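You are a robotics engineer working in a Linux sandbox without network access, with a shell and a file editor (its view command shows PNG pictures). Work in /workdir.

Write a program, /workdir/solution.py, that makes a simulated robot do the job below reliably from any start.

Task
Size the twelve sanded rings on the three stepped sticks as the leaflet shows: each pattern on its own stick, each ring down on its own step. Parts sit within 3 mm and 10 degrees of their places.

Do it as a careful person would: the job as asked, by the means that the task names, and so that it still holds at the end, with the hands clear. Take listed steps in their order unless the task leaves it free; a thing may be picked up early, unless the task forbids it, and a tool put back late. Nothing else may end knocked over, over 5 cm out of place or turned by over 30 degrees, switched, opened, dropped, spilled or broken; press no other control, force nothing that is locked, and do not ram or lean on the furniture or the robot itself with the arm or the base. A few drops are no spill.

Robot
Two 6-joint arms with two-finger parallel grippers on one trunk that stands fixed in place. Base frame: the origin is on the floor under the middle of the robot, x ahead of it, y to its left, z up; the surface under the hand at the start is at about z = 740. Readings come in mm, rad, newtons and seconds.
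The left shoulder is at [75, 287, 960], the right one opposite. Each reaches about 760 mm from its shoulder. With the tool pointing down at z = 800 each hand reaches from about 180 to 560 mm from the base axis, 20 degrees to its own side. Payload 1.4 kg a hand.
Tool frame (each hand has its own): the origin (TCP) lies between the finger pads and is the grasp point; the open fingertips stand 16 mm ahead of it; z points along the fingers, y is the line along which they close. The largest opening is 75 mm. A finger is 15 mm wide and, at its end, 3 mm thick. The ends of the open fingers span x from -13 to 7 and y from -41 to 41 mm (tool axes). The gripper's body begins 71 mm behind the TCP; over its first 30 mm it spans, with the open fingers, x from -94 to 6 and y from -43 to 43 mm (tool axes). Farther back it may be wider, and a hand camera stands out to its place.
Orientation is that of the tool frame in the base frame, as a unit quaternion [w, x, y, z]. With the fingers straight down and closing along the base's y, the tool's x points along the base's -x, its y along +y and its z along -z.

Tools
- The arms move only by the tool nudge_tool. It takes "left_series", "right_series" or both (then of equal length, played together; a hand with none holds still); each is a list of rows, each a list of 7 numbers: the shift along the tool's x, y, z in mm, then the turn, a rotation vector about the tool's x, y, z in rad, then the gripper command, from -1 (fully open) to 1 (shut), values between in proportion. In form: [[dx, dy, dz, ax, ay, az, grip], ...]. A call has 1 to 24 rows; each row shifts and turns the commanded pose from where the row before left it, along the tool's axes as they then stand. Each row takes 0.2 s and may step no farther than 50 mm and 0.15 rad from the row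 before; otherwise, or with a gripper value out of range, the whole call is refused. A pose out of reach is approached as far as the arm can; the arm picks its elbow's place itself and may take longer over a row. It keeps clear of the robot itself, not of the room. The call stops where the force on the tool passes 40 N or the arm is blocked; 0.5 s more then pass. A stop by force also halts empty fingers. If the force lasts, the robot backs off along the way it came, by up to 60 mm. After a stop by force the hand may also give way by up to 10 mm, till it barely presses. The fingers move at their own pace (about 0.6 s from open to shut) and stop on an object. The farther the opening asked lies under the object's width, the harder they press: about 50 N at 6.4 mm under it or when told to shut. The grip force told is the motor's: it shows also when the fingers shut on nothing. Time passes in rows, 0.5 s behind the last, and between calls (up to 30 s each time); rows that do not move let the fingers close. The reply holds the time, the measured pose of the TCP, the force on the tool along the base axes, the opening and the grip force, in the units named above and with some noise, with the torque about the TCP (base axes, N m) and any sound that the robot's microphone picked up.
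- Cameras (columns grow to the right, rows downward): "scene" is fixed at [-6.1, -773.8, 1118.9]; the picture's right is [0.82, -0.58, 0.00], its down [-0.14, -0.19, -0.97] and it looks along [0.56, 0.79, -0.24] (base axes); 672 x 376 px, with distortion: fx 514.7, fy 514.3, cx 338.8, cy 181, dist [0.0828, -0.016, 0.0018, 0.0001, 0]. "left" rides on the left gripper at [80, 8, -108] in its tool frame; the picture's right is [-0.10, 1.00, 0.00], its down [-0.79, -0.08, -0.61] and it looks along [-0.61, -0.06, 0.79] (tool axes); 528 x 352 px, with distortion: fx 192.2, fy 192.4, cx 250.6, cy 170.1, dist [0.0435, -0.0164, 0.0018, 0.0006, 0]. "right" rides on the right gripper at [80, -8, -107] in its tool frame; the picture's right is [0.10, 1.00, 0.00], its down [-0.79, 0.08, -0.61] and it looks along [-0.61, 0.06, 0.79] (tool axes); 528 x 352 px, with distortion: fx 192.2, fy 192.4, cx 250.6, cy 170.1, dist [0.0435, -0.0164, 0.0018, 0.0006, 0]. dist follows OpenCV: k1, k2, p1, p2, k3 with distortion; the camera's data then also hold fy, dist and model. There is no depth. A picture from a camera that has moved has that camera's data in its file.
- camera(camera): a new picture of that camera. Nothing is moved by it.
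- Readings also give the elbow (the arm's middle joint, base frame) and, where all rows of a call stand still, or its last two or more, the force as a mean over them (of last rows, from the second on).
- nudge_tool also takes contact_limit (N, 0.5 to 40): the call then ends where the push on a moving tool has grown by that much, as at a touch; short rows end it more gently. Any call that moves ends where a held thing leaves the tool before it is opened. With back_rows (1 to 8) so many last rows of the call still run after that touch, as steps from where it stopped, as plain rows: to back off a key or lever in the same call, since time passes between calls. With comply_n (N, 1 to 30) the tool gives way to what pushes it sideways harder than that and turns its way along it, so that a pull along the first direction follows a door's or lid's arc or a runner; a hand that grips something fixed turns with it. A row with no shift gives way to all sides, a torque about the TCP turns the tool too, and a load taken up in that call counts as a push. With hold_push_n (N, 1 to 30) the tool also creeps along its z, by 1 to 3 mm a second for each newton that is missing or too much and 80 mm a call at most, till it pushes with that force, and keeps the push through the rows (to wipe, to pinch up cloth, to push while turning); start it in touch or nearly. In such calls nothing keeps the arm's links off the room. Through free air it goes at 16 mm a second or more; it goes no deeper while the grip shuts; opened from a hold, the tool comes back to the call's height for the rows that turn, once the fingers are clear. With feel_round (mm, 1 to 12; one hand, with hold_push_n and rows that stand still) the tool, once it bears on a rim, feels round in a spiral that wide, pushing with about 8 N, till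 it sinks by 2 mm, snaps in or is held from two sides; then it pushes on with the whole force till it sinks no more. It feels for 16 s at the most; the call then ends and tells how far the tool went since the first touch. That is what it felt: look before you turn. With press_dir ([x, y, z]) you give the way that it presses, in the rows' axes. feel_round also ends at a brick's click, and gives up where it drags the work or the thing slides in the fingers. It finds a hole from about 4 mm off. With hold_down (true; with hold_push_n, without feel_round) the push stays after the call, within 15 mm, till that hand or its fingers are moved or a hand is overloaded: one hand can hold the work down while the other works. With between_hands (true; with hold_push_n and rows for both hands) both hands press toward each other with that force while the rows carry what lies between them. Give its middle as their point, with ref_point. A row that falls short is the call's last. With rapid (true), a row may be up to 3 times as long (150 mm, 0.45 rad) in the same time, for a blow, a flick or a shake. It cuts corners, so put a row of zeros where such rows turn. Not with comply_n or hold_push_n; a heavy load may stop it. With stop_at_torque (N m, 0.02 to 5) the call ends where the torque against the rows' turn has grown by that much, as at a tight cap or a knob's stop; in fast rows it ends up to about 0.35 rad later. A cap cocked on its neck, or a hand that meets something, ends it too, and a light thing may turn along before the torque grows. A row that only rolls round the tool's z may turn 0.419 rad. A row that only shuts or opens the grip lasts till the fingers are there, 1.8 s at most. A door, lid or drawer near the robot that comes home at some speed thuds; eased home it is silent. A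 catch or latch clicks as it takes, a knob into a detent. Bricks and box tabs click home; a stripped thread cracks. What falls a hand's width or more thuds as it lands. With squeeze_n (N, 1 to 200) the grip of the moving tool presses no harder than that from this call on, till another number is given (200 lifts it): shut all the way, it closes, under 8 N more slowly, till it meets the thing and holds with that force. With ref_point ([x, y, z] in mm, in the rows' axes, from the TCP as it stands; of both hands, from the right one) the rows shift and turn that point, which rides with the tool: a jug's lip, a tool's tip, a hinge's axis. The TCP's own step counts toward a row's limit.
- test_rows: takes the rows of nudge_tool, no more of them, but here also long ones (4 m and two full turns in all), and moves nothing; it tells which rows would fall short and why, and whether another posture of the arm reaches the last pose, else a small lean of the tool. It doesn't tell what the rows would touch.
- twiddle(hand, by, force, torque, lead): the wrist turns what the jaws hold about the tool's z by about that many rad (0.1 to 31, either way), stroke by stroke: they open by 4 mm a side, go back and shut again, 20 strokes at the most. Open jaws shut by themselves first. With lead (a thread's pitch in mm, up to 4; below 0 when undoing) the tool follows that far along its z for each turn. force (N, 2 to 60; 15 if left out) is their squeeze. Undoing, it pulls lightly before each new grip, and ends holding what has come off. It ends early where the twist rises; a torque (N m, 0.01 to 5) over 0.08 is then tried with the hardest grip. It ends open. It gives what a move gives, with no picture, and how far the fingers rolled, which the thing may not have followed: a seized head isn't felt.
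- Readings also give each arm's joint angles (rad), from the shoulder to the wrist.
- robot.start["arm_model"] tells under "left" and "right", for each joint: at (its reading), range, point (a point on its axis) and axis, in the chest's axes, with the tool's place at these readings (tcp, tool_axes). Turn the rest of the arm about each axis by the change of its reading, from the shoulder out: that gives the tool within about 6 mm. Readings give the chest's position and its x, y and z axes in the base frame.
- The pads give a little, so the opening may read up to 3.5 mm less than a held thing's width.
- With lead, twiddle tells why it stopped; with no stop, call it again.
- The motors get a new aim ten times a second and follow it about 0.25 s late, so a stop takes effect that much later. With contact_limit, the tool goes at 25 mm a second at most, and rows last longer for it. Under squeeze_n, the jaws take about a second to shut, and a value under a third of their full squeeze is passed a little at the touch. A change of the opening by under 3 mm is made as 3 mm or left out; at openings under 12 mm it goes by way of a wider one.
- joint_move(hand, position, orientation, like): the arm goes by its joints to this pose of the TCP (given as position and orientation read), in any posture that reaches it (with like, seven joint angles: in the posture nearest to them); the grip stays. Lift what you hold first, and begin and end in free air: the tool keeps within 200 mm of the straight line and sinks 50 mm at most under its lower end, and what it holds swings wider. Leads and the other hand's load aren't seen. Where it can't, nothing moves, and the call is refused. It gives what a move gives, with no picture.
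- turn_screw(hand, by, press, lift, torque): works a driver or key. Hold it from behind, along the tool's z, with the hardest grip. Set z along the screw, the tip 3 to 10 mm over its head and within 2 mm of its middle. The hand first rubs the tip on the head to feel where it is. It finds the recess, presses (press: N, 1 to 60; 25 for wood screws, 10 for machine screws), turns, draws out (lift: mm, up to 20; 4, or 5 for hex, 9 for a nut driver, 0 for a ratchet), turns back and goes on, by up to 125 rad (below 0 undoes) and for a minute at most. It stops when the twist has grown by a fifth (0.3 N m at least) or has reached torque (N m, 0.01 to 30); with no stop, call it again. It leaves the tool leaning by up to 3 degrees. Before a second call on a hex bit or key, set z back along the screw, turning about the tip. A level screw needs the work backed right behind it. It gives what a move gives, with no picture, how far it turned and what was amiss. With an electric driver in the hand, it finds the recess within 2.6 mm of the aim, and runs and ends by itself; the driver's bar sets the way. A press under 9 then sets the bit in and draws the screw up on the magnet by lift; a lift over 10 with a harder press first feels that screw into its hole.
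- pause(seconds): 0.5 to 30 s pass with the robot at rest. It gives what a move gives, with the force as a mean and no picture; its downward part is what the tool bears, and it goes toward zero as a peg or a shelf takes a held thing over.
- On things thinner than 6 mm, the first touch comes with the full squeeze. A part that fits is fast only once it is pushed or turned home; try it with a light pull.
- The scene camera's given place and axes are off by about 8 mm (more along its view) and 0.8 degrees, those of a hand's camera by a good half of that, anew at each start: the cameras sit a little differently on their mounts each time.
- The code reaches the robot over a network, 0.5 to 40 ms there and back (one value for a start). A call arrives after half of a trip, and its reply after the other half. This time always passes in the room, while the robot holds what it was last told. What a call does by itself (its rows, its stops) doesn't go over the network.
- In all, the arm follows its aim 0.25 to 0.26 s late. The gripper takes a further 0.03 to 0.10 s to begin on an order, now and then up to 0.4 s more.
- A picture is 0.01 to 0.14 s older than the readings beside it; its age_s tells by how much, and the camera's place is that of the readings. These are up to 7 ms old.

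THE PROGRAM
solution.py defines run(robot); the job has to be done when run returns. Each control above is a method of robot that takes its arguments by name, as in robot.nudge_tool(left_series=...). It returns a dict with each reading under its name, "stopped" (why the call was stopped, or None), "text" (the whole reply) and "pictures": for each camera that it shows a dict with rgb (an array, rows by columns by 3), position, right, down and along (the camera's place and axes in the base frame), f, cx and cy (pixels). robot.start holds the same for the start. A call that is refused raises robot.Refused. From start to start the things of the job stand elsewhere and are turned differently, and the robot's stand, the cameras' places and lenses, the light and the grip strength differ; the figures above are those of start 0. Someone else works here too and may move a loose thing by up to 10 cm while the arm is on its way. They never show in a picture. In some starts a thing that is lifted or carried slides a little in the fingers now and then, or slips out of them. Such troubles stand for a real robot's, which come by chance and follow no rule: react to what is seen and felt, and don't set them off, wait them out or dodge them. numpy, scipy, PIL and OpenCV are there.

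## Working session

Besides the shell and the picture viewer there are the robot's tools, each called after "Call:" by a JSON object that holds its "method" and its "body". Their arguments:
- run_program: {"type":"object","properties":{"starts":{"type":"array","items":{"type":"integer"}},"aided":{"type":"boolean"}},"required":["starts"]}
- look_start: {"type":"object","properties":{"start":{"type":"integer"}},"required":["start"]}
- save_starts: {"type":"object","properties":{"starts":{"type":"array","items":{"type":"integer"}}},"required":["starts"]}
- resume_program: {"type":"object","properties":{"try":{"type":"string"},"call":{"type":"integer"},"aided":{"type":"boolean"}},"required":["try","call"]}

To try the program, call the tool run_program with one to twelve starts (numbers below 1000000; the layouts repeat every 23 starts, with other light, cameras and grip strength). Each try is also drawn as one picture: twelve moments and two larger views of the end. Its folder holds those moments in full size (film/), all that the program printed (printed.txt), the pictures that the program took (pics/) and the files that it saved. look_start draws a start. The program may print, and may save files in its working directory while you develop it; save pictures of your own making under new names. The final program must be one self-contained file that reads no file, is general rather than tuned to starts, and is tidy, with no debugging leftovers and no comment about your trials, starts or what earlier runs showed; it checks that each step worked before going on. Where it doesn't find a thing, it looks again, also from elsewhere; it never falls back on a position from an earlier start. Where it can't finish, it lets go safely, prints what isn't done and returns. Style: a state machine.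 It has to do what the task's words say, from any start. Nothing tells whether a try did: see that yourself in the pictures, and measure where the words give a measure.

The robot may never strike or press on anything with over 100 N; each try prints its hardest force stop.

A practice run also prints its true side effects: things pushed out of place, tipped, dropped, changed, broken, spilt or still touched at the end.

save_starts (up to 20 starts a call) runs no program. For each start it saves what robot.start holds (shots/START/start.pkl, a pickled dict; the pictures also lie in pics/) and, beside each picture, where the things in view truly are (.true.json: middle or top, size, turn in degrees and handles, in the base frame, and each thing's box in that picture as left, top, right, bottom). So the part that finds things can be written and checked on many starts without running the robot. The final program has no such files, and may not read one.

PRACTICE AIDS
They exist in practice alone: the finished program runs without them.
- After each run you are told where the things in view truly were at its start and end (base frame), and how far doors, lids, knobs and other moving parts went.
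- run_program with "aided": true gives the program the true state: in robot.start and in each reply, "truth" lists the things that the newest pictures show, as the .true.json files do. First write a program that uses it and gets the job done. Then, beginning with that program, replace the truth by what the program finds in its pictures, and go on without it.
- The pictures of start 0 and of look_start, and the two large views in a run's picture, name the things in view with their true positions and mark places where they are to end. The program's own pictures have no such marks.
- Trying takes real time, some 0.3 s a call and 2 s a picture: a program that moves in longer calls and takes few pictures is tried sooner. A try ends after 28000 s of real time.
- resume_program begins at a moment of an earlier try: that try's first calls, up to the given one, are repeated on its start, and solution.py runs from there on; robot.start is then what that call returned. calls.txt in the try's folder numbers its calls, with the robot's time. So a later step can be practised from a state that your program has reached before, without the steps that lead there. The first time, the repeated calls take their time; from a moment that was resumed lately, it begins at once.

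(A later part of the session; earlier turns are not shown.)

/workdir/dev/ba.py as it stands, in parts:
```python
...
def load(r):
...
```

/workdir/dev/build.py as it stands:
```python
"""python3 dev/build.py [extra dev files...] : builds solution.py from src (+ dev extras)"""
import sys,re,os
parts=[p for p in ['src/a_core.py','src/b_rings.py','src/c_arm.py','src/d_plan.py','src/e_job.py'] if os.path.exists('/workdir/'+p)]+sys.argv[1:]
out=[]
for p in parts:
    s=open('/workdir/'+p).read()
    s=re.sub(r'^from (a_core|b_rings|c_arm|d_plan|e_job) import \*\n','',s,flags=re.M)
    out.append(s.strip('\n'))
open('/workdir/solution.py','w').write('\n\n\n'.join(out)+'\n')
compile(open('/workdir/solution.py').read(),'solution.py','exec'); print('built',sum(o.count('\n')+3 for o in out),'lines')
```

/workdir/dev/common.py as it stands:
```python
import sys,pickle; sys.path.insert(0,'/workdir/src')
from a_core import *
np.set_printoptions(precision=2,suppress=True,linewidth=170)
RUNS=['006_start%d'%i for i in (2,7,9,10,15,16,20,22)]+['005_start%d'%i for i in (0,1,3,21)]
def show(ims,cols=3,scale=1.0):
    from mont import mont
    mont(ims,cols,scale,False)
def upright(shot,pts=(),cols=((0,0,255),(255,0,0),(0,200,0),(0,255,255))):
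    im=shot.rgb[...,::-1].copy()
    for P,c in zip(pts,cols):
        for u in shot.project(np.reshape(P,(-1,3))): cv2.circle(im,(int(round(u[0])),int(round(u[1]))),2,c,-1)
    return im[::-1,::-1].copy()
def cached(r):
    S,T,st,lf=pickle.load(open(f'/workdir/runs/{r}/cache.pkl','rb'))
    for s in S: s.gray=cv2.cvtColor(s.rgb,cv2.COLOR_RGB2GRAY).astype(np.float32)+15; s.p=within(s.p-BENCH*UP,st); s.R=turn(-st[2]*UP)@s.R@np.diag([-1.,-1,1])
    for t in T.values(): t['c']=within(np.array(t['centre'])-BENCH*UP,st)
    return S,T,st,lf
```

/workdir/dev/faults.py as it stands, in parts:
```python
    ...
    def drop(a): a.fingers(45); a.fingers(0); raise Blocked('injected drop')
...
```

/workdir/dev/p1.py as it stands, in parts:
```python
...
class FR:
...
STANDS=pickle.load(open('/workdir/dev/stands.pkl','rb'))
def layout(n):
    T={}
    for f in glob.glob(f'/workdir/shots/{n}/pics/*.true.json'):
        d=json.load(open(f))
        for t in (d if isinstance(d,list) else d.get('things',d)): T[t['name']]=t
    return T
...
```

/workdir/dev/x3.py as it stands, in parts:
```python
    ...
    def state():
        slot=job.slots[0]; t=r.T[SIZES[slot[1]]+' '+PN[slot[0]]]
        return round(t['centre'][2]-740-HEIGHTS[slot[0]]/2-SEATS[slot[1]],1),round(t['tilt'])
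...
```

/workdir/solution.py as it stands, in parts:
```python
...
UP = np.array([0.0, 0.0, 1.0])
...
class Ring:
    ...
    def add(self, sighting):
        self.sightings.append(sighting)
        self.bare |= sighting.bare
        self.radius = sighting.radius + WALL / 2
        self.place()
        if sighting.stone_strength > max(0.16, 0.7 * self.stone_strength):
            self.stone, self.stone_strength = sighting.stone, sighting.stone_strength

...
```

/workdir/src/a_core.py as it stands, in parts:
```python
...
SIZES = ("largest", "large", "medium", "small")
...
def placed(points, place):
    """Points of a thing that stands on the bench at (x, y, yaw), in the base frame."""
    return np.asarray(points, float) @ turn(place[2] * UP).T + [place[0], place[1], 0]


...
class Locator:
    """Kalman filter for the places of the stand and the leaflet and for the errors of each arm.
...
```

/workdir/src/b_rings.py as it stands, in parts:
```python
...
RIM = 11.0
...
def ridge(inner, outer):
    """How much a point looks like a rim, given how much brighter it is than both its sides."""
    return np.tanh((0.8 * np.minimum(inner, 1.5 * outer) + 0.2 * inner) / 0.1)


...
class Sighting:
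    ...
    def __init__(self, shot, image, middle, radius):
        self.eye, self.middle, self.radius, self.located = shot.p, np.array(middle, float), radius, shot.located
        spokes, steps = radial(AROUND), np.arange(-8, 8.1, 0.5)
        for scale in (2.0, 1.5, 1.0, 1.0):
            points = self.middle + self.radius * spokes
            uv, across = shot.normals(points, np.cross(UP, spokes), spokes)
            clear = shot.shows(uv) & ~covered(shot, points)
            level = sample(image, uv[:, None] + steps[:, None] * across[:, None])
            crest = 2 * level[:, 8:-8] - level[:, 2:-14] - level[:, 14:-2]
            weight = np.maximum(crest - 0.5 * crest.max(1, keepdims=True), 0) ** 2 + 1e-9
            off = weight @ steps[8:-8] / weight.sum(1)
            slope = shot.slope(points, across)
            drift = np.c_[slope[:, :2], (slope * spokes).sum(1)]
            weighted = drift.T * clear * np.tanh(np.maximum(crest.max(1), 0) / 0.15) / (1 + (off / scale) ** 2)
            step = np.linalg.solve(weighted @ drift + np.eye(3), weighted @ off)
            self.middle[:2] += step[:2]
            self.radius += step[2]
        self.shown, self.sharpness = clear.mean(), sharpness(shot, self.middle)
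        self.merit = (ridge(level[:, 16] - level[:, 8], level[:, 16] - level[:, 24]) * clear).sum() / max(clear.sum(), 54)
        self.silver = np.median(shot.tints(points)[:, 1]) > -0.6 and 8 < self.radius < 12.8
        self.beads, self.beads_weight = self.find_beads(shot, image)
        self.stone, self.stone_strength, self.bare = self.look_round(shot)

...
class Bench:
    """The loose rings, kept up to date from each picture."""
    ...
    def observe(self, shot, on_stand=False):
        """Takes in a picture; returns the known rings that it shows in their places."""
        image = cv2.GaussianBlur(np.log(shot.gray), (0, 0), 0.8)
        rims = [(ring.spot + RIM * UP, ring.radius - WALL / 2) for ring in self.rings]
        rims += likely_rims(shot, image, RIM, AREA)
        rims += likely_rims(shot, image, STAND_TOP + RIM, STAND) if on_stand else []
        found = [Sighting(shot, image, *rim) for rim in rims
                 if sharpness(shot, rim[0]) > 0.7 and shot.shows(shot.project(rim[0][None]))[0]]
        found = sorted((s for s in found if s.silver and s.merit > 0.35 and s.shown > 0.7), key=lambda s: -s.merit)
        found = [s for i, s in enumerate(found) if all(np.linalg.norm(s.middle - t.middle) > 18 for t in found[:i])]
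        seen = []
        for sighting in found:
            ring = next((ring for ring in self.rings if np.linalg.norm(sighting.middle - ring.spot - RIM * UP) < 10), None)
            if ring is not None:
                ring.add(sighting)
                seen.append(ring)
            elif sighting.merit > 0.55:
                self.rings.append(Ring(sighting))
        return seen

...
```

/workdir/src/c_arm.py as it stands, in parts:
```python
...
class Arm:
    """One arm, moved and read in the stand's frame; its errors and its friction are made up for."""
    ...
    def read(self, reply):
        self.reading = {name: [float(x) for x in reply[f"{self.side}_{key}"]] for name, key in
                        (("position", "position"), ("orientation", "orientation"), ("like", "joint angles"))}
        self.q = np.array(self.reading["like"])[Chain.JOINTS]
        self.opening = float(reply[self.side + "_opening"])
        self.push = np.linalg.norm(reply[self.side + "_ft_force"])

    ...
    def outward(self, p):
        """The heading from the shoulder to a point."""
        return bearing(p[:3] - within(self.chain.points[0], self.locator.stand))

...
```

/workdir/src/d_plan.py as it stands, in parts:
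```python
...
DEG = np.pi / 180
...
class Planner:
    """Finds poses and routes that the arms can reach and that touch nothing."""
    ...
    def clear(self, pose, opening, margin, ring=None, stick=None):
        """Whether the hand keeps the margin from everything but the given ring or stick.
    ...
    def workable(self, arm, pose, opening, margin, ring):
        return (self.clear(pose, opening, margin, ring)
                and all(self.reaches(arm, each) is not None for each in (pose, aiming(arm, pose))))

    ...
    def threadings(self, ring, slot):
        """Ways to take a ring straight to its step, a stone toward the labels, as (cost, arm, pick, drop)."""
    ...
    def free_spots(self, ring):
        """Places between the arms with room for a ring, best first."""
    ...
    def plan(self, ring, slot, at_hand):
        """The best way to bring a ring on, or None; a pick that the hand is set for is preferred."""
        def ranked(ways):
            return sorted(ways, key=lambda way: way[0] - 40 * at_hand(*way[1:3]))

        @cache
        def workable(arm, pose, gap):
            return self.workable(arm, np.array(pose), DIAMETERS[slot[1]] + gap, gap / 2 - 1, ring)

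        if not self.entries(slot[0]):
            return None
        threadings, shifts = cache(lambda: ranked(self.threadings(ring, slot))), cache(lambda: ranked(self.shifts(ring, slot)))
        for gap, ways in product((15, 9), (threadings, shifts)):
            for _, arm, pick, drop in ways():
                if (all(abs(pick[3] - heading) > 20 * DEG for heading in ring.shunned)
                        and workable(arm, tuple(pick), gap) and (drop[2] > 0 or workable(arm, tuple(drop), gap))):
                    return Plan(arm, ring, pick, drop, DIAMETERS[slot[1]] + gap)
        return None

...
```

```bash
cd /workdir; cat > dev/p3.py <<'E'
from common import *
import d_plan
from d_plan import *
import json,glob
src=open('/workdir/dev/p1.py').read().split('for n in map')[0]
exec(src)
n=4
T=layout(n); fr=FR(pickle.load(open(f'/workdir/shots/{n}/start.pkl','rb'))); lo=Locator(); st=np.r_[STANDS[n],740.]
lo.state[:6]=st[0],st[1],0,st[0]+55,st[1],0; B=Bench(); arms=[Arm(fr,h,lo) for h in ('right','left')]; P=Planner(lo,B,arms)
for k,t in T.items(): print(k,np.round(t.get('centre',t.get('top'))))
E
python3 dev/p3.py; grep -l . runs/*_start1016/log.txt runs/*_start4/log.txt 2>/dev/null; python3 -c "print([s for s in list(range(1001,1021))+[93,94,95,97,98,100,102,106,113,114,116,117,122,125,137,201,202,203,204,206,208,209,210,211,212] if s%23==4])"
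```

```text
largest plain band [475. 176. 745.]
large plain band [ 680. -205.  745.]
medium plain band [374. -37. 745.]
small plain band [ 405. -186.  745.]
largest beaded band [551. 363. 746.]
large beaded band [ 507. -155.  747.]
medium beaded band [290.  66. 746.]
small beaded band [504.  -1. 747.]
largest turquoise ring [ 412. -300.  745.]
large turquoise ring [485.  99. 746.]
medium turquoise ring [516. -56. 746.]
small turquoise ring [374.  88. 745.]
runs/016_start1016/log.txt
runs/012_start4/log.txt
[1016, 211]
```

```bash
cd /workdir; ls runs/*/map.pkl; ls -t dev | head -12; cat dev/m4.py | head -50
```

```text
runs/022_start202/map.pkl
p3.py
d5.py
x4.py
faults.py
trace.py
d4.py
d3.py
d2.py
rp.py
x3.py
r1.py
from m1 import *
np.set_printoptions(precision=0,suppress=True,linewidth=170,formatter={'float':lambda x:'%4.0f'%np.clip(x,-999,999)})
D=series(sys.argv[1])[sys.argv[2]]; a,b=map(int,sys.argv[3:5])
L=pickle.load(open(f'/workdir/runs/{sys.argv[1]}/log.pkl','rb')); ch=Chain(L[0][2],sys.argv[2])
for i,a0,a1,q0,q1,n,t in D[a:b]:
    ex=[l[:90] for l in t.split('\n') if not l.startswith(('left_','right_','chest','clock')) and 'allow a turn' not in l]
    print(i,'%2d'%n,'da',(a1-a0)*1e3,'dq',(q1-q0)*1e3,'lag',(a1-q1)*1e3,ch.forward(a1)[0]-ch.forward(q1)[0],'%.2f'%q1[2],'%.1f'%(L[i][2]['clock']-L[i-1][2]['clock']-.2*n),*ex)
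```

```bash
cd /workdir; cat >> dev/p3.py <<'E'
R={(p,k):R0(T[SIZES[k]+' '+PN[p]],st,k) for k in range(4) for p in range(3) if SIZES[k]+' '+PN[p] in T}; B.rings=[r for s,r in R.items() if (s[1],s[0])>=(1,2)]
r=R[(2,1)]
print('spots',[placed(s,lo.stand).round() for s in P.free_spots(r)])
for body in (165,175,185):
    d_plan.BODY=body
    pl=P.plan(r,(2,1),lambda a,p:0)
    print(body, pl and (pl.arm.side, placed(pl.pick[:3],lo.stand).round(), (pl.pick[3:]/DEG).round(), placed(pl.drop[:3],lo.stand).round(), (pl.drop[3:]/DEG).round(), pl.opening))
a=arms[0]
for t in (30,40,45,50,55,60):
    print(t,[ (int(P.clear(np.r_[r.spot,h*DEG,t*DEG],38,6.5,r)), int(P.workable(a,np.r_[r.spot,h*DEG,t*DEG],38,6.5,r))) for h in range(-45,76,15)], a.outward(r.spot)/DEG)
E
python3 dev/p3.py | tail -12; grep -n "plan\|PLAN" runs/016_start1016/log.txt | head -40
```

```text
medium turquoise ring [516. -56. 746.]
small turquoise ring [374.  88. 745.]
spots [array([420.,  20.,   0.]), array([440., -40.,   0.]), array([460.,  60.,   0.])]
165 None
175 None
185 None
30 [(0, 0), (0, 0), (0, 0), (0, 0), (0, 0), (0, 0), (0, 0), (0, 0), (0, 0)] 8.719961467891252
40 [(0, 0), (0, 0), (0, 0), (0, 0), (0, 0), (0, 0), (0, 0), (0, 0), (0, 0)] 8.719961467891252
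45 [(0, 0), (0, 0), (0, 0), (0, 0), (0, 0), (0, 0), (0, 0), (0, 0), (0, 0)] 8.719961467891252
50 [(0, 0), (0, 0), (0, 0), (0, 0), (0, 0), (0, 0), (0, 0), (0, 0), (0, 0)] 8.719961467891252
55 [(0, 0), (0, 0), (0, 0), (0, 0), (0, 0), (0, 0), (0, 0), (0, 0), (0, 0)] 8.719961467891252
60 [(0, 0), (0, 0), (0, 0), (0, 0), (0, 0), (0, 0), (0, 0), (0, 0), (0, 0)] 8.719961467891252
```

```bash
cd /workdir; cat dev/d5.py; python3 dev/d5.py | head -70
```

```text
import pickle,re,sys
sys.path.insert(0,'/workdir/src')
from d_plan import *
st,out=pickle.load(open('/workdir/runs/022_start202/map.pkl','rb')); B=[]
for poses,t in out:
    m=re.search(r'\(row (\d+): ([^;]*); short by ([\d.]+)',t)
    if m and 'body' in m[2] and int(m[1])>1: B.append(poses[int(m[1])-1]+[float(m[3]),0,0,0,0])
B=np.array(B)
if __name__=='__main__':
    im=np.full((700,900,3),255,np.uint8)
    for k,pt in enumerate(([88,-8,-118],None,[0,0,-180])):
        for x in range(0,300,50): cv2.line(im,(300*k+x,0),(300*k+x,700),(220,220,220) if x else (0,0,0))
        for y in range(-500,200,100): cv2.line(im,(0,200-y),(900,200-y),(220,220,220) if y else (0,0,0))
        for b in B:
            p,R=tool_at(b); H=p+hand_points(40)@R.T; P=H[H[:,0].argmin()] if pt is None else p+R@pt
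            cv2.circle(im,(int(300*k+P[0]),int(200-P[1])),3,{20:(255,0,0),40:(0,160,0),50:(0,0,255)}[round(b[4]/DEG)],-1 if b[2]==0 else 1)
    cv2.imwrite('/workdir/v/a.png',im); print(len(B))
254
```

```bash
cd /workdir; awk 'length>120 {print FILENAME": "FNR": "length}' src/*.py; python3 -m pyflakes solution.py 2>&1 | head; python3 - <<'E'
import re,ast,collections
s=open('/workdir/solution.py').read()
t=ast.parse(s)
names=collections.Counter(re.findall(r'[A-Za-z_][A-Za-z_0-9]*',s))
defs=set()
for n in ast.walk(t):
    if isinstance(n,(ast.FunctionDef,ast.ClassDef)): defs.add(n.name)
    if isinstance(n,ast.Name) and isinstance(n.ctx,ast.Store): defs.add(n.id)
    if isinstance(n,ast.Attribute) and isinstance(n.ctx,ast.Store): defs.add(n.attr)
    if isinstance(n,ast.arg): defs.add(n.arg)
print([d for d in defs if names[d]<2])
# unused locals per function
for f in ast.walk(t):
    if isinstance(f,ast.FunctionDef):
        st={n.id for n in ast.walk(f) if isinstance(n,ast.Name) and isinstance(n.ctx,ast.Store)}|{a.arg for a in f.args.args}
        ld={n.id for n in ast.walk(f) if isinstance(n,ast.Name) and isinstance(n.ctx,ast.Load)}
        u=st-ld-{'_','self'}
        if u: print(f.name,u)
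print(re.findall(r'.*(?:open\(|pickle|truth|print\().*',s))
E
```

```text
src/b_rings.py: 83: 122
src/b_rings.py: 193: 123
src/d_plan.py: 166: 127
python3.13: No module named pyflakes
[]
likely_rims {'layer'}
['            print(f"Not done: the {SIZES[size]} {PATTERNS[pattern]} ring is not in its place.")']
```

```bash
cd /workdir; python3 - <<'E'
import re
p='src/b_rings.py'; s=open(p).read()
a="""        self.merit = (ridge(level[:, 16] - level[:, 8], level[:, 16] - level[:, 24]) * clear).sum() / max(clear.sum(), 54)
"""
b="""        votes = ridge(level[:, 16] - level[:, 8], level[:, 16] - level[:, 24]) * clear
        self.merit = votes.sum() / max(clear.sum(), 54)
"""
assert a in s; s=s.replace(a,b)
a="""            ring = next((ring for ring in self.rings if np.linalg.norm(sighting.middle - ring.spot - RIM * UP) < 10), None)
"""
b="""            foot = sighting.middle - RIM * UP
            ring = next((ring for ring in self.rings if np.linalg.norm(foot - ring.spot) < 10), None)
"""
assert a in s; s=s.replace(a,b); open(p,'w').write(s)
p='src/d_plan.py'; s=open(p).read()
a="""        threadings, shifts = cache(lambda: ranked(self.threadings(ring, slot))), cache(lambda: ranked(self.shifts(ring, slot)))
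"""
b="""        threadings = cache(lambda: ranked(self.threadings(ring, slot)))
        shifts = cache(lambda: ranked(self.shifts(ring, slot)))
"""
assert a in s; s=s.replace(a,b); open(p,'w').write(s)
E
python3 dev/build.py; awk 'length>120' solution.py | wc -l; python3 -c "import solution"; md5sum solution.py; cp solution.py dev/final_candidate_1.py
```

```text
built 1318 lines
0
5d1fe1cc3b7ef2103793a7523ed26737  solution.py
```

Call:
{"method": "run_program", "body": {"starts": [1021,1022,1023,1024,1025,1026,1027,1028,1029,1030,1031,1032], "aided": false}}

```text
start 1021: the program ran to its end; ended at 752 s after 464 calls; force stops 0; side effects: none; picture: runs/023_start1021/film.png
truly, at the start (base frame, mm): largest plain band middle [469.0, -85.0, 745.0], turned 132.0 degrees; large plain band middle [443.0, -170.0, 745.0], turned -160.0 degrees; medium plain band middle [331.0, 114.0, 745.0], turned 67.0 degrees; small plain band middle [541.0, -18.0, 745.0], turned 95.0 degrees; largest beaded band middle [395.0, 33.0, 746.0], turned -146.0 degrees; large beaded band middle [509.0, -285.0, 746.0], turned -129.0 degrees; medium beaded band middle [507.0, 87.0, 747.0], turned -135.0 degrees; small beaded band middle [466.0, 35.0, 747.0], turned -66.0 degrees; largest turquoise ring middle [650.0, -209.0, 745.0], turned 9.0 degrees; large turquoise ring middle [531.0, 142.0, 746.0], turned -170.0 degrees; medium turquoise ring middle [481.0, 141.0, 746.0], turned -53.0 degrees; small turquoise ring middle [524.0, 27.0, 746.0], turned -164.0 degrees; emery drum middle [462.0, -395.0, 774.0], turned -90.0 degrees; steel flange middle [462.0, -455.0, 765.0], turned -90.0 degrees; hard felt wheel middle [462.0, -520.0, 772.0], turned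 -90.0 degrees; black capacitor middle [557.0, -430.0, 756.0], turned -84.0 degrees
truly, at the end (base frame, mm): largest plain band middle [625.0, 125.0, 779.0], turned 160.0 degrees; large plain band middle [625.0, 125.0, 795.0], turned -124.0 degrees; medium plain band middle [625.0, 125.0, 812.0], turned 84.0 degrees; small plain band middle [625.0, 125.0, 829.0], turned 111.0 degrees; largest beaded band middle [625.0, 40.0, 780.0], turned -131.0 degrees; large beaded band middle [625.0, 40.0, 797.0], turned -101.0 degrees; medium beaded band middle [625.0, 40.0, 814.0], turned -135.0 degrees; small beaded band middle [625.0, 40.0, 831.0], turned -56.0 degrees; largest turquoise ring middle [623.0, -45.0, 779.0], turned -92.0 degrees; large turquoise ring middle [623.0, -45.0, 796.0], turned -89.0 degrees; medium turquoise ring middle [623.0, -45.0, 813.0], turned -94.0 degrees; small turquoise ring middle [623.0, -45.0, 830.0], turned -89.0 degrees; emery drum middle [462.0, -395.0, 774.0], turned -90.0 degrees; steel flange middle [462.0, -455.0, 765.0], turned -90.0 degrees; hard felt wheel middle [462.0, -520.0, 772.0], turned -90.0 degrees; brass thumb nut middle [557.0, -368.0, 748.0], turned 90.0 degrees

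start 1022: the program ran to its end; ended at 899 s after 551 calls; force stops 0; side effects: none; picture: runs/023_start1022/film.png
truly, at the start (base frame, mm): largest plain band middle [372.0, 41.0, 745.0], turned 154.0 degrees; large plain band middle [556.0, -279.0, 745.0], turned 57.0 degrees; medium plain band middle [481.0, -202.0, 745.0], turned 178.0 degrees; small plain band middle [458.0, 74.0, 745.0], turned 67.0 degrees; largest beaded band middle [456.0, -147.0, 747.0], turned 116.0 degrees; large beaded band middle [306.0, -87.0, 746.0], turned 128.0 degrees; medium beaded band middle [469.0, -10.0, 747.0], turned 162.0 degrees; small beaded band middle [623.0, 312.0, 746.0], turned 37.0 degrees; largest turquoise ring middle [484.0, -285.0, 745.0], turned 167.0 degrees; large turquoise ring middle [659.0, 249.0, 745.0], turned 150.0 degrees; medium turquoise ring middle [455.0, 128.0, 746.0], turned -78.0 degrees; small turquoise ring middle [504.0, 31.0, 746.0], turned 178.0 degrees; emery drum middle [462.0, -445.0, 774.0], turned -90.0 degrees; steel flange middle [462.0, -505.0, 765.0], turned -90.0 degrees; hard felt wheel middle [462.0, -570.0, 772.0], turned -90.0 degrees; black capacitor middle [557.0, -480.0, 756.0], turned -84.0 degrees
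truly, at the end (base frame, mm): largest plain band middle [625.0, 75.0, 779.0], turned 173.0 degrees; large plain band middle [625.0, 75.0, 795.0], turned 93.0 degrees; medium plain band middle [625.0, 75.0, 812.0], turned -161.0 degrees; small plain band middle [625.0, 75.0, 829.0], turned 73.0 degrees; largest beaded band middle [625.0, -10.0, 780.0], turned 122.0 degrees; large beaded band middle [625.0, -10.0, 797.0], turned 156.0 degrees; medium beaded band middle [625.0, -10.0, 814.0], turned 154.0 degrees; small beaded band middle [625.0, -10.0, 831.0], turned 6.0 degrees; largest turquoise ring middle [623.0, -95.0, 779.0], turned -98.0 degrees; large turquoise ring middle [623.0, -95.0, 796.0], turned -91.0 degrees; medium turquoise ring middle [623.0, -95.0, 813.0], turned -89.0 degrees; small turquoise ring middle [623.0, -95.0, 830.0], turned -91.0 degrees; emery drum middle [462.0, -445.0, 774.0], turned -90.0 degrees; steel flange middle [462.0, -505.0, 765.0], turned -90.0 degrees; hard felt wheel middle [462.0, -570.0, 772.0], turned -90.0 degrees; brass thumb nut middle [557.0, -360.0, 748.0], turned 90.0 degrees

start 1023: the program ran to its end; ended at 795 s after 491 calls; force stops 0; side effects: none; picture: runs/023_start1023/film.png
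truly, at the start (base frame, mm): largest plain band middle [635.0, 245.0, 745.0], turned 58.0 degrees; large plain band middle [559.0, -184.0, 745.0], turned 18.0 degrees; medium plain band middle [472.0, 7.0, 745.0], turned 35.0 degrees; small plain band middle [466.0, 172.0, 745.0], turned 19.0 degrees; largest beaded band middle [417.0, -268.0, 746.0], turned -4.0 degrees; large beaded band middle [518.0, 19.0, 747.0], turned -107.0 degrees; medium beaded band middle [372.0, 222.0, 746.0], turned -121.0 degrees; small beaded band middle [636.0, -240.0, 746.0], turned 39.0 degrees; largest turquoise ring middle [362.0, -123.0, 745.0], turned -10.0 degrees; large turquoise ring middle [369.0, 135.0, 745.0], turned -97.0 degrees; medium turquoise ring middle [385.0, -25.0, 745.0], turned -14.0 degrees; small turquoise ring middle [517.0, 114.0, 746.0], turned 135.0 degrees; emery drum middle [462.0, -445.0, 774.0], turned -90.0 degrees; brass thumb nut middle [557.0, -360.0, 748.0], turned 90.0 degrees; brass thumb nut middle [557.0, -418.0, 748.0], turned 90.0 degrees; steel flange middle [462.0, -505.0, 765.0], turned -90.0 degrees
truly, at the end (base frame, mm): largest plain band middle [625.0, 75.0, 779.0], turned 43.0 degrees; large plain band middle [625.0, 75.0, 795.0], turned 34.0 degrees; medium plain band middle [625.0, 75.0, 812.0], turned 41.0 degrees; small plain band middle [625.0, 75.0, 829.0], turned 16.0 degrees; largest beaded band middle [625.0, -10.0, 780.0], turned 20.0 degrees; large beaded band middle [625.0, -10.0, 797.0], turned -114.0 degrees; medium beaded band middle [625.0, -10.0, 814.0], turned -130.0 degrees; small beaded band middle [625.0, -10.0, 831.0], turned 61.0 degrees; largest turquoise ring middle [623.0, -95.0, 779.0], turned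 -90.0 degrees; large turquoise ring middle [623.0, -95.0, 796.0], turned -93.0 degrees; medium turquoise ring middle [623.0, -95.0, 813.0], turned -92.0 degrees; small turquoise ring middle [623.0, -95.0, 830.0], turned -94.0 degrees; emery drum middle [462.0, -445.0, 774.0], turned -90.0 degrees; steel flange middle [462.0, -505.0, 765.0], turned -90.0 degrees; hard felt wheel middle [462.0, -570.0, 772.0], turned -90.0 degrees; brass thumb nut middle [557.0, -360.0, 748.0], turned 90.0 degrees

start 1024: the program ran to its end; ended at 734 s after 432 calls; force stops 0; side effects: none; picture: runs/023_start1024/film.png
truly, at the start (base frame, mm): largest plain band middle [473.0, -182.0, 745.0], turned -13.0 degrees; large plain band middle [369.0, 9.0, 745.0], turned -122.0 degrees; medium plain band middle [386.0, -155.0, 745.0], turned -170.0 degrees; small plain band middle [442.0, 4.0, 745.0], turned -3.0 degrees; largest beaded band middle [519.0, 51.0, 747.0], turned 15.0 degrees; large beaded band middle [463.0, -338.0, 746.0], turned -113.0 degrees; medium beaded band middle [480.0, 147.0, 747.0], turned 26.0 degrees; small beaded band middle [489.0, -234.0, 747.0], turned 133.0 degrees; largest turquoise ring middle [457.0, -90.0, 746.0], turned -134.0 degrees; large turquoise ring middle [493.0, 1.0, 746.0], turned -108.0 degrees; medium turquoise ring middle [356.0, -73.0, 745.0], turned 6.0 degrees; small turquoise ring middle [555.0, 117.0, 746.0], turned -57.0 degrees; emery drum middle [462.0, -495.0, 774.0], turned -90.0 degrees; brass thumb nut middle [557.0, -410.0, 748.0], turned 90.0 degrees
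truly, at the end (base frame, mm): largest plain band middle [625.0, 25.0, 779.0], turned 22.0 degrees; large plain band middle [625.0, 25.0, 795.0], turned -110.0 degrees; medium plain band middle [625.0, 25.0, 812.0], turned -141.0 degrees; small plain band middle [625.0, 25.0, 829.0], turned 10.0 degrees; largest beaded band middle [625.0, -60.0, 780.0], turned 2.0 degrees; large beaded band middle [625.0, -60.0, 797.0], turned -85.0 degrees; medium beaded band middle [625.0, -60.0, 814.0], turned 2.0 degrees; small beaded band middle [625.0, -60.0, 831.0], turned 147.0 degrees; largest turquoise ring middle [623.0, -145.0, 779.0], turned -91.0 degrees; large turquoise ring middle [623.0, -145.0, 796.0], turned -91.0 degrees; medium turquoise ring middle [623.0, -145.0, 813.0], turned -89.0 degrees; small turquoise ring middle [623.0, -145.0, 830.0], turned -88.0 degrees; emery drum middle [462.0, -495.0, 774.0], turned -90.0 degrees; steel flange middle [462.0, -555.0, 765.0], turned -90.0 degrees; brass thumb nut middle [557.0, -410.0, 748.0], turned 90.0 degrees; brass thumb nut middle [557.0, -468.0, 748.0], turned 90.0 degrees

start 1025: the program ran to its end; ended at 812 s after 492 calls; force stops 0; side effects: none; picture: runs/023_start1025/film.png
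truly, at the start (base frame, mm): largest plain band middle [463.0, 169.0, 745.0], turned -83.0 degrees; large plain band middle [501.0, 55.0, 745.0], turned -82.0 degrees; medium plain band middle [467.0, -64.0, 745.0], turned -50.0 degrees; small plain band middle [305.0, 93.0, 745.0], turned -20.0 degrees; largest beaded band middle [340.0, -79.0, 746.0], turned -66.0 degrees; large beaded band middle [500.0, -1.0, 747.0], turned 175.0 degrees; medium beaded band middle [382.0, -149.0, 746.0], turned 45.0 degrees; small beaded band middle [595.0, 161.0, 746.0], turned -77.0 degrees; largest turquoise ring middle [652.0, -259.0, 745.0], turned -138.0 degrees; large turquoise ring middle [350.0, 99.0, 745.0], turned 23.0 degrees; medium turquoise ring middle [338.0, -162.0, 745.0], turned 172.0 degrees; small turquoise ring middle [334.0, 42.0, 745.0], turned 7.0 degrees
truly, at the end (base frame, mm): largest plain band middle [625.0, 75.0, 779.0], turned -88.0 degrees; large plain band middle [625.0, 75.0, 795.0], turned -64.0 degrees; medium plain band middle [625.0, 75.0, 812.0], turned -30.0 degrees; small plain band middle [625.0, 75.0, 829.0], turned 13.0 degrees; largest beaded band middle [625.0, -10.0, 780.0], turned -79.0 degrees; large beaded band middle [625.0, -10.0, 797.0], turned 164.0 degrees; medium beaded band middle [625.0, -10.0, 814.0], turned 46.0 degrees; small beaded band middle [625.0, -10.0, 831.0], turned -92.0 degrees; largest turquoise ring middle [623.0, -95.0, 779.0], turned -92.0 degrees; large turquoise ring middle [623.0, -95.0, 796.0], turned -91.0 degrees; medium turquoise ring middle [623.0, -95.0, 813.0], turned -91.0 degrees; small turquoise ring middle [623.0, -95.0, 830.0], turned -89.0 degrees; emery drum middle [462.0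, -445.0, 774.0], turned -90.0 degrees; steel flange middle [462.0, -505.0, 765.0], turned -90.0 degrees; hard felt wheel middle [462.0, -570.0, 772.0], turned -90.0 degrees; brass thumb nut middle [557.0, -360.0, 748.0], turned 90.0 degrees

start 1026: the program ran to its end; ended at 1756 s after 1058 calls; force stops 0; side effects: none; picture: runs/023_start1026/film.png
truly, at the start (base frame, mm): largest plain band middle [356.0, 79.0, 745.0], turned 78.0 degrees; large plain band middle [465.0, -81.0, 745.0], turned 69.0 degrees; medium plain band middle [539.0, 55.0, 745.0], turned -164.0 degrees; small plain band middle [314.0, 136.0, 745.0], turned -112.0 degrees; largest beaded band middle [640.0, -200.0, 746.0], turned -117.0 degrees; large beaded band middle [551.0, 3.0, 747.0], turned -51.0 degrees; medium beaded band middle [449.0, 268.0, 746.0], turned -25.0 degrees; small beaded band middle [378.0, -138.0, 746.0], turned 165.0 degrees; largest turquoise ring middle [489.0, -151.0, 746.0], turned 133.0 degrees; large turquoise ring middle [480.0, 58.0, 746.0], turned 62.0 degrees; medium turquoise ring middle [497.0, 185.0, 746.0], turned -166.0 degrees; small turquoise ring middle [528.0, 139.0, 746.0], turned -42.0 degrees; emery drum middle [462.0, -445.0, 774.0], turned -90.0 degrees; brass thumb nut middle [557.0, -360.0, 748.0], turned 90.0 degrees; brass thumb nut middle [557.0, -418.0, 748.0], turned 90.0 degrees; steel flange middle [462.0, -505.0, 765.0], turned -90.0 degrees
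truly, at the end (base frame, mm): largest plain band middle [625.0, 75.0, 779.0], turned 92.0 degrees; large plain band middle [625.0, 75.0, 795.0], turned 92.0 degrees; medium plain band middle [625.0, 75.0, 812.0], turned -156.0 degrees; small plain band middle [625.0, 75.0, 829.0], turned -75.0 degrees; largest beaded band middle [625.0, -10.0, 780.0], turned -102.0 degrees; large beaded band middle [625.0, -10.0, 797.0], turned -43.0 degrees; medium beaded band middle [625.0, -10.0, 814.0], turned -70.0 degrees; small beaded band middle [625.0, -10.0, 831.0], turned 165.0 degrees; largest turquoise ring middle [623.0, -95.0, 779.0], turned -89.0 degrees; large turquoise ring middle [501.0, 74.0, 751.0], turned 175.0 degrees; medium turquoise ring middle [497.0, 185.0, 746.0], turned -166.0 degrees; small turquoise ring middle [528.0, 139.0, 746.0], turned -42.0 degrees; emery drum middle [462.0, -445.0, 774.0], turned -90.0 degrees; steel flange middle [462.0, -505.0, 765.0], turned -90.0 degrees; hard felt wheel middle [462.0, -570.0, 772.0], turned -90.0 degrees; brass thumb nut middle [557.0, -360.0, 748.0], turned 90.0 degrees
Not done: the large stone ring is not in its place.
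Not done: the medium stone ring is not in its place.
Not done: the small stone ring is not in its place.

start 1027: the program ran to its end; ended at 794 s after 464 calls; force stops 0; side effects: none; picture: runs/023_start1027/film.png
truly, at the start (base frame, mm): largest plain band middle [321.0, -96.0, 745.0], turned 5.0 degrees; large plain band middle [487.0, -321.0, 745.0], turned 108.0 degrees; medium plain band middle [364.0, 21.0, 745.0], turned -40.0 degrees; small plain band middle [503.0, -238.0, 745.0], turned 115.0 degrees; largest beaded band middle [631.0, 119.0, 746.0], turned 71.0 degrees; large beaded band middle [345.0, -212.0, 746.0], turned 66.0 degrees; medium beaded band middle [489.0, 78.0, 747.0], turned -80.0 degrees; small beaded band middle [307.0, 123.0, 746.0], turned -11.0 degrees; largest turquoise ring middle [510.0, -92.0, 746.0], turned -131.0 degrees; large turquoise ring middle [590.0, -296.0, 745.0], turned 103.0 degrees; medium turquoise ring middle [483.0, 27.0, 746.0], turned -73.0 degrees; small turquoise ring middle [472.0, -191.0, 746.0], turned -155.0 degrees; emery drum middle [462.0, -495.0, 774.0], turned -90.0 degrees; brass thumb nut middle [557.0, -410.0, 748.0], turned 90.0 degrees
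truly, at the end (base frame, mm): largest plain band middle [625.0, 25.0, 779.0], turned 45.0 degrees; large plain band middle [625.0, 25.0, 795.0], turned 141.0 degrees; medium plain band middle [625.0, 25.0, 812.0], turned -23.0 degrees; small plain band middle [625.0, 25.0, 829.0], turned 138.0 degrees; largest beaded band middle [625.0, -60.0, 780.0], turned 30.0 degrees; large beaded band middle [625.0, -60.0, 797.0], turned 53.0 degrees; medium beaded band middle [625.0, -60.0, 814.0], turned -98.0 degrees; small beaded band middle [625.0, -60.0, 831.0], turned -47.0 degrees; largest turquoise ring middle [623.0, -144.0, 779.0], turned -96.0 degrees; large turquoise ring middle [623.0, -145.0, 796.0], turned -90.0 degrees; medium turquoise ring middle [623.0, -145.0, 813.0], turned -90.0 degrees; small turquoise ring middle [623.0, -145.0, 830.0], turned -93.0 degrees; emery drum middle [462.0, -495.0, 774.0], turned -90.0 degrees; steel flange middle [462.0, -555.0, 765.0], turned -90.0 degrees; brass thumb nut middle [557.0, -410.0, 748.0], turned 90.0 degrees; brass thumb nut middle [557.0, -468.0, 748.0], turned 90.0 degrees

start 1028: the program ran to its end; ended at 904 s after 536 calls; force stops 0; side effects: none; picture: runs/023_start1028/film.png
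truly, at the start (base frame, mm): largest plain band middle [420.0, 40.0, 745.0], turned -176.0 degrees; large plain band middle [540.0, -327.0, 745.0], turned -132.0 degrees; medium plain band middle [581.0, -243.0, 745.0], turned -90.0 degrees; small plain band middle [318.0, -112.0, 745.0], turned 61.0 degrees; largest beaded band middle [455.0, -132.0, 747.0], turned -97.0 degrees; large beaded band middle [603.0, -359.0, 746.0], turned -55.0 degrees; medium beaded band middle [370.0, -263.0, 746.0], turned -21.0 degrees; small beaded band middle [465.0, 95.0, 747.0], turned 159.0 degrees; largest turquoise ring middle [387.0, -146.0, 745.0], turned 123.0 degrees; large turquoise ring middle [289.0, 33.0, 745.0], turned -3.0 degrees; medium turquoise ring middle [463.0, -76.0, 746.0], turned -1.0 degrees; small turquoise ring middle [472.0, 199.0, 745.0], turned 6.0 degrees; emery drum middle [462.0, -495.0, 774.0], turned -90.0 degrees
truly, at the end (base frame, mm): largest plain band middle [625.0, 25.0, 779.0], turned -160.0 degrees; large plain band middle [625.0, 25.0, 795.0], turned -102.0 degrees; medium plain band middle [625.0, 25.0, 812.0], turned -71.0 degrees; small plain band middle [625.0, 25.0, 829.0], turned 91.0 degrees; largest beaded band middle [625.0, -59.0, 780.0], turned -98.0 degrees; large beaded band middle [625.0, -60.0, 797.0], turned -22.0 degrees; medium beaded band middle [625.0, -60.0, 814.0], turned -5.0 degrees; small beaded band middle [625.0, -60.0, 831.0], turned 136.0 degrees; largest turquoise ring middle [623.0, -145.0, 779.0], turned -90.0 degrees; large turquoise ring middle [623.0, -145.0, 796.0], turned -89.0 degrees; medium turquoise ring middle [623.0, -145.0, 813.0], turned -91.0 degrees; small turquoise ring middle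 [623.0, -145.0, 830.0], turned -93.0 degrees; emery drum middle [462.0, -495.0, 774.0], turned -90.0 degrees; steel flange middle [462.0, -555.0, 765.0], turned -90.0 degrees; brass thumb nut middle [557.0, -410.0, 748.0], turned 90.0 degrees; brass thumb nut middle [557.0, -468.0, 748.0], turned 90.0 degrees

start 1029: the program ran to its end; ended at 843 s after 500 calls; force stops 0; side effects: none; picture: runs/023_start1029/film.png
truly, at the start (base frame, mm): largest plain band middle [460.0, 288.0, 745.0], turned 137.0 degrees; large plain band middle [328.0, -56.0, 745.0], turned 62.0 degrees; medium plain band middle [506.0, -28.0, 745.0], turned -59.0 degrees; small plain band middle [389.0, 17.0, 745.0], turned 81.0 degrees; largest beaded band middle [536.0, -117.0, 747.0], turned 9.0 degrees; large beaded band middle [372.0, -128.0, 746.0], turned 163.0 degrees; medium beaded band middle [320.0, -155.0, 746.0], turned -68.0 degrees; small beaded band middle [544.0, -352.0, 746.0], turned -50.0 degrees; largest turquoise ring middle [452.0, -120.0, 746.0], turned 105.0 degrees; large turquoise ring middle [446.0, 237.0, 745.0], turned -155.0 degrees; medium turquoise ring middle [508.0, 228.0, 745.0], turned 82.0 degrees; small turquoise ring middle [378.0, -75.0, 745.0], turned -151.0 degrees; emery drum middle [462.0, -495.0, 774.0], turned -90.0 degrees; steel flange middle [462.0, -555.0, 765.0], turned -90.0 degrees; hard felt wheel middle [462.0, -620.0, 772.0], turned -90.0 degrees; brass thumb nut middle [557.0, -410.0, 748.0], turned 90.0 degrees
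truly, at the end (base frame, mm): largest plain band middle [625.0, 25.0, 779.0], turned 99.0 degrees; large plain band middle [625.0, 25.0, 795.0], turned 92.0 degrees; medium plain band middle [625.0, 25.0, 812.0], turned -49.0 degrees; small plain band middle [625.0, 25.0, 829.0], turned 97.0 degrees; largest beaded band middle [625.0, -60.0, 780.0], turned 11.0 degrees; large beaded band middle [625.0, -60.0, 797.0], turned 158.0 degrees; medium beaded band middle [625.0, -60.0, 814.0], turned -88.0 degrees; small beaded band middle [625.0, -60.0, 831.0], turned -20.0 degrees; largest turquoise ring middle [623.0, -145.0, 779.0], turned -94.0 degrees; large turquoise ring middle [623.0, -145.0, 796.0], turned -89.0 degrees; medium turquoise ring middle [623.0, -145.0, 813.0], turned -91.0 degrees; small turquoise ring middle [623.0, -145.0, 830.0], turned -93.0 degrees; emery drum middle [462.0, -495.0, 774.0], turned -90.0 degrees; steel flange middle [462.0, -555.0, 765.0], turned -90.0 degrees; brass thumb nut middle [557.0, -410.0, 748.0], turned 90.0 degrees; brass thumb nut middle [557.0, -468.0, 748.0], turned 90.0 degrees

start 1030: the program ran to its end; ended at 871 s after 520 calls; force stops 0; side effects: none; picture: runs/023_start1030/film.png
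truly, at the start (base frame, mm): largest plain band middle [459.0, 127.0, 745.0], turned -19.0 degrees; large plain band middle [500.0, -142.0, 745.0], turned -47.0 degrees; medium plain band middle [392.0, 21.0, 745.0], turned 176.0 degrees; small plain band middle [370.0, 158.0, 745.0], turned -122.0 degrees; largest beaded band middle [513.0, 113.0, 747.0], turned -101.0 degrees; large beaded band middle [334.0, -78.0, 746.0], turned -77.0 degrees; medium beaded band middle [335.0, -141.0, 746.0], turned -153.0 degrees; small beaded band middle [571.0, 255.0, 746.0], turned 149.0 degrees; largest turquoise ring middle [367.0, -278.0, 745.0], turned 95.0 degrees; large turquoise ring middle [296.0, 95.0, 745.0], turned 93.0 degrees; medium turquoise ring middle [475.0, -38.0, 746.0], turned -156.0 degrees; small turquoise ring middle [494.0, 44.0, 746.0], turned -161.0 degrees
truly, at the end (base frame, mm): largest plain band middle [625.0, 75.0, 779.0], turned -17.0 degrees; large plain band middle [625.0, 75.0, 795.0], turned -22.0 degrees; medium plain band middle [625.0, 75.0, 812.0], turned -164.0 degrees; small plain band middle [625.0, 75.0, 829.0], turned -119.0 degrees; largest beaded band middle [625.0, -10.0, 780.0], turned -92.0 degrees; large beaded band middle [625.0, -10.0, 797.0], turned -52.0 degrees; medium beaded band middle [625.0, -10.0, 814.0], turned -120.0 degrees; small beaded band middle [625.0, -10.0, 831.0], turned 126.0 degrees; largest turquoise ring middle [623.0, -95.0, 779.0], turned -88.0 degrees; large turquoise ring middle [623.0, -95.0, 796.0], turned -91.0 degrees; medium turquoise ring middle [623.0, -95.0, 813.0], turned -92.0 degrees; small turquoise ring middle [623.0, -95.0, 830.0], turned -91.0 degrees; emery drum middle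 [462.0, -445.0, 774.0], turned -90.0 degrees; steel flange middle [462.0, -505.0, 765.0], turned -90.0 degrees; hard felt wheel middle [462.0, -570.0, 772.0], turned -90.0 degrees; brass thumb nut middle [557.0, -360.0, 748.0], turned 90.0 degrees

start 1031: the program ran to its end; ended at 805 s after 468 calls; force stops 0; side effects: none; picture: runs/023_start1031/film.png
truly, at the start (base frame, mm): largest plain band middle [359.0, -86.0, 745.0], turned 9.0 degrees; large plain band middle [516.0, 164.0, 745.0], turned 7.0 degrees; medium plain band middle [607.0, 203.0, 745.0], turned 143.0 degrees; small plain band middle [537.0, 30.0, 745.0], turned -163.0 degrees; largest beaded band middle [361.0, 14.0, 746.0], turned 37.0 degrees; large beaded band middle [553.0, -75.0, 747.0], turned 131.0 degrees; medium beaded band middle [409.0, 274.0, 746.0], turned -159.0 degrees; small beaded band middle [389.0, -191.0, 746.0], turned -25.0 degrees; largest turquoise ring middle [505.0, -183.0, 746.0], turned -164.0 degrees; large turquoise ring middle [463.0, -1.0, 746.0], turned 53.0 degrees; medium turquoise ring middle [580.0, -264.0, 745.0], turned 41.0 degrees; small turquoise ring middle [585.0, 256.0, 745.0], turned 138.0 degrees
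truly, at the end (base frame, mm): largest plain band middle [625.0, 75.0, 779.0], turned 36.0 degrees; large plain band middle [625.0, 75.0, 795.0], turned 2.0 degrees; medium plain band middle [625.0, 75.0, 812.0], turned 133.0 degrees; small plain band middle [625.0, 75.0, 829.0], turned -156.0 degrees; largest beaded band middle [625.0, -10.0, 780.0], turned 16.0 degrees; large beaded band middle [625.0, -10.0, 797.0], turned 147.0 degrees; medium beaded band middle [625.0, -10.0, 814.0], turned 174.0 degrees; small beaded band middle [625.0, -10.0, 831.0], turned -17.0 degrees; largest turquoise ring middle [623.0, -95.0, 779.0], turned -88.0 degrees; large turquoise ring middle [623.0, -95.0, 796.0], turned -87.0 degrees; medium turquoise ring middle [623.0, -95.0, 813.0], turned -97.0 degrees; small turquoise ring middle [623.0, -95.0, 830.0], turned -90.0 degrees; emery drum middle [462.0, -445.0, 774.0], turned -90.0 degrees; steel flange middle [462.0, -505.0, 765.0], turned -90.0 degrees; hard felt wheel middle [462.0, -570.0, 772.0], turned -90.0 degrees; brass thumb nut middle [557.0, -360.0, 748.0], turned 90.0 degrees

start 1032: the program ran to its end; ended at 809 s after 481 calls; force stops 0; side effects: none; picture: runs/023_start1032/film.png
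truly, at the start (base frame, mm): largest plain band middle [494.0, -51.0, 745.0], turned -121.0 degrees; large plain band middle [340.0, 42.0, 745.0], turned -104.0 degrees; medium plain band middle [496.0, 4.0, 745.0], turned 43.0 degrees; small plain band middle [334.0, -87.0, 745.0], turned 175.0 degrees; largest beaded band middle [497.0, 215.0, 746.0], turned 91.0 degrees; large beaded band middle [383.0, -77.0, 746.0], turned -157.0 degrees; medium beaded band middle [481.0, -128.0, 747.0], turned -48.0 degrees; small beaded band middle [516.0, -406.0, 746.0], turned 62.0 degrees; largest turquoise ring middle [550.0, -169.0, 746.0], turned 143.0 degrees; large turquoise ring middle [456.0, 69.0, 746.0], turned -102.0 degrees; medium turquoise ring middle [344.0, -212.0, 745.0], turned -59.0 degrees; small turquoise ring middle [604.0, 114.0, 745.0], turned -25.0 degrees
truly, at the end (base frame, mm): largest plain band middle [625.0, 25.0, 779.0], turned -107.0 degrees; large plain band middle [625.0, 25.0, 795.0], turned -89.0 degrees; medium plain band middle [625.0, 25.0, 812.0], turned 52.0 degrees; small plain band middle [625.0, 25.0, 829.0], turned -158.0 degrees; largest beaded band middle [625.0, -60.0, 780.0], turned 75.0 degrees; large beaded band middle [625.0, -60.0, 797.0], turned -174.0 degrees; medium beaded band middle [625.0, -60.0, 814.0], turned -45.0 degrees; small beaded band middle [625.0, -60.0, 831.0], turned 95.0 degrees; largest turquoise ring middle [623.0, -145.0, 779.0], turned -93.0 degrees; large turquoise ring middle [623.0, -144.0, 796.0], turned -91.0 degrees; medium turquoise ring middle [623.0, -144.0, 813.0], turned -93.0 degrees; small turquoise ring middle [623.0, -145.0, 830.0], turned -91.0 degrees; emery drum middle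 [462.0, -495.0, 774.0], turned -90.0 degrees; steel flange middle [462.0, -555.0, 765.0], turned -90.0 degrees; brass thumb nut middle [557.0, -410.0, 748.0], turned 90.0 degrees; brass thumb nut middle [557.0, -468.0, 748.0], turned 90.0 degrees
```

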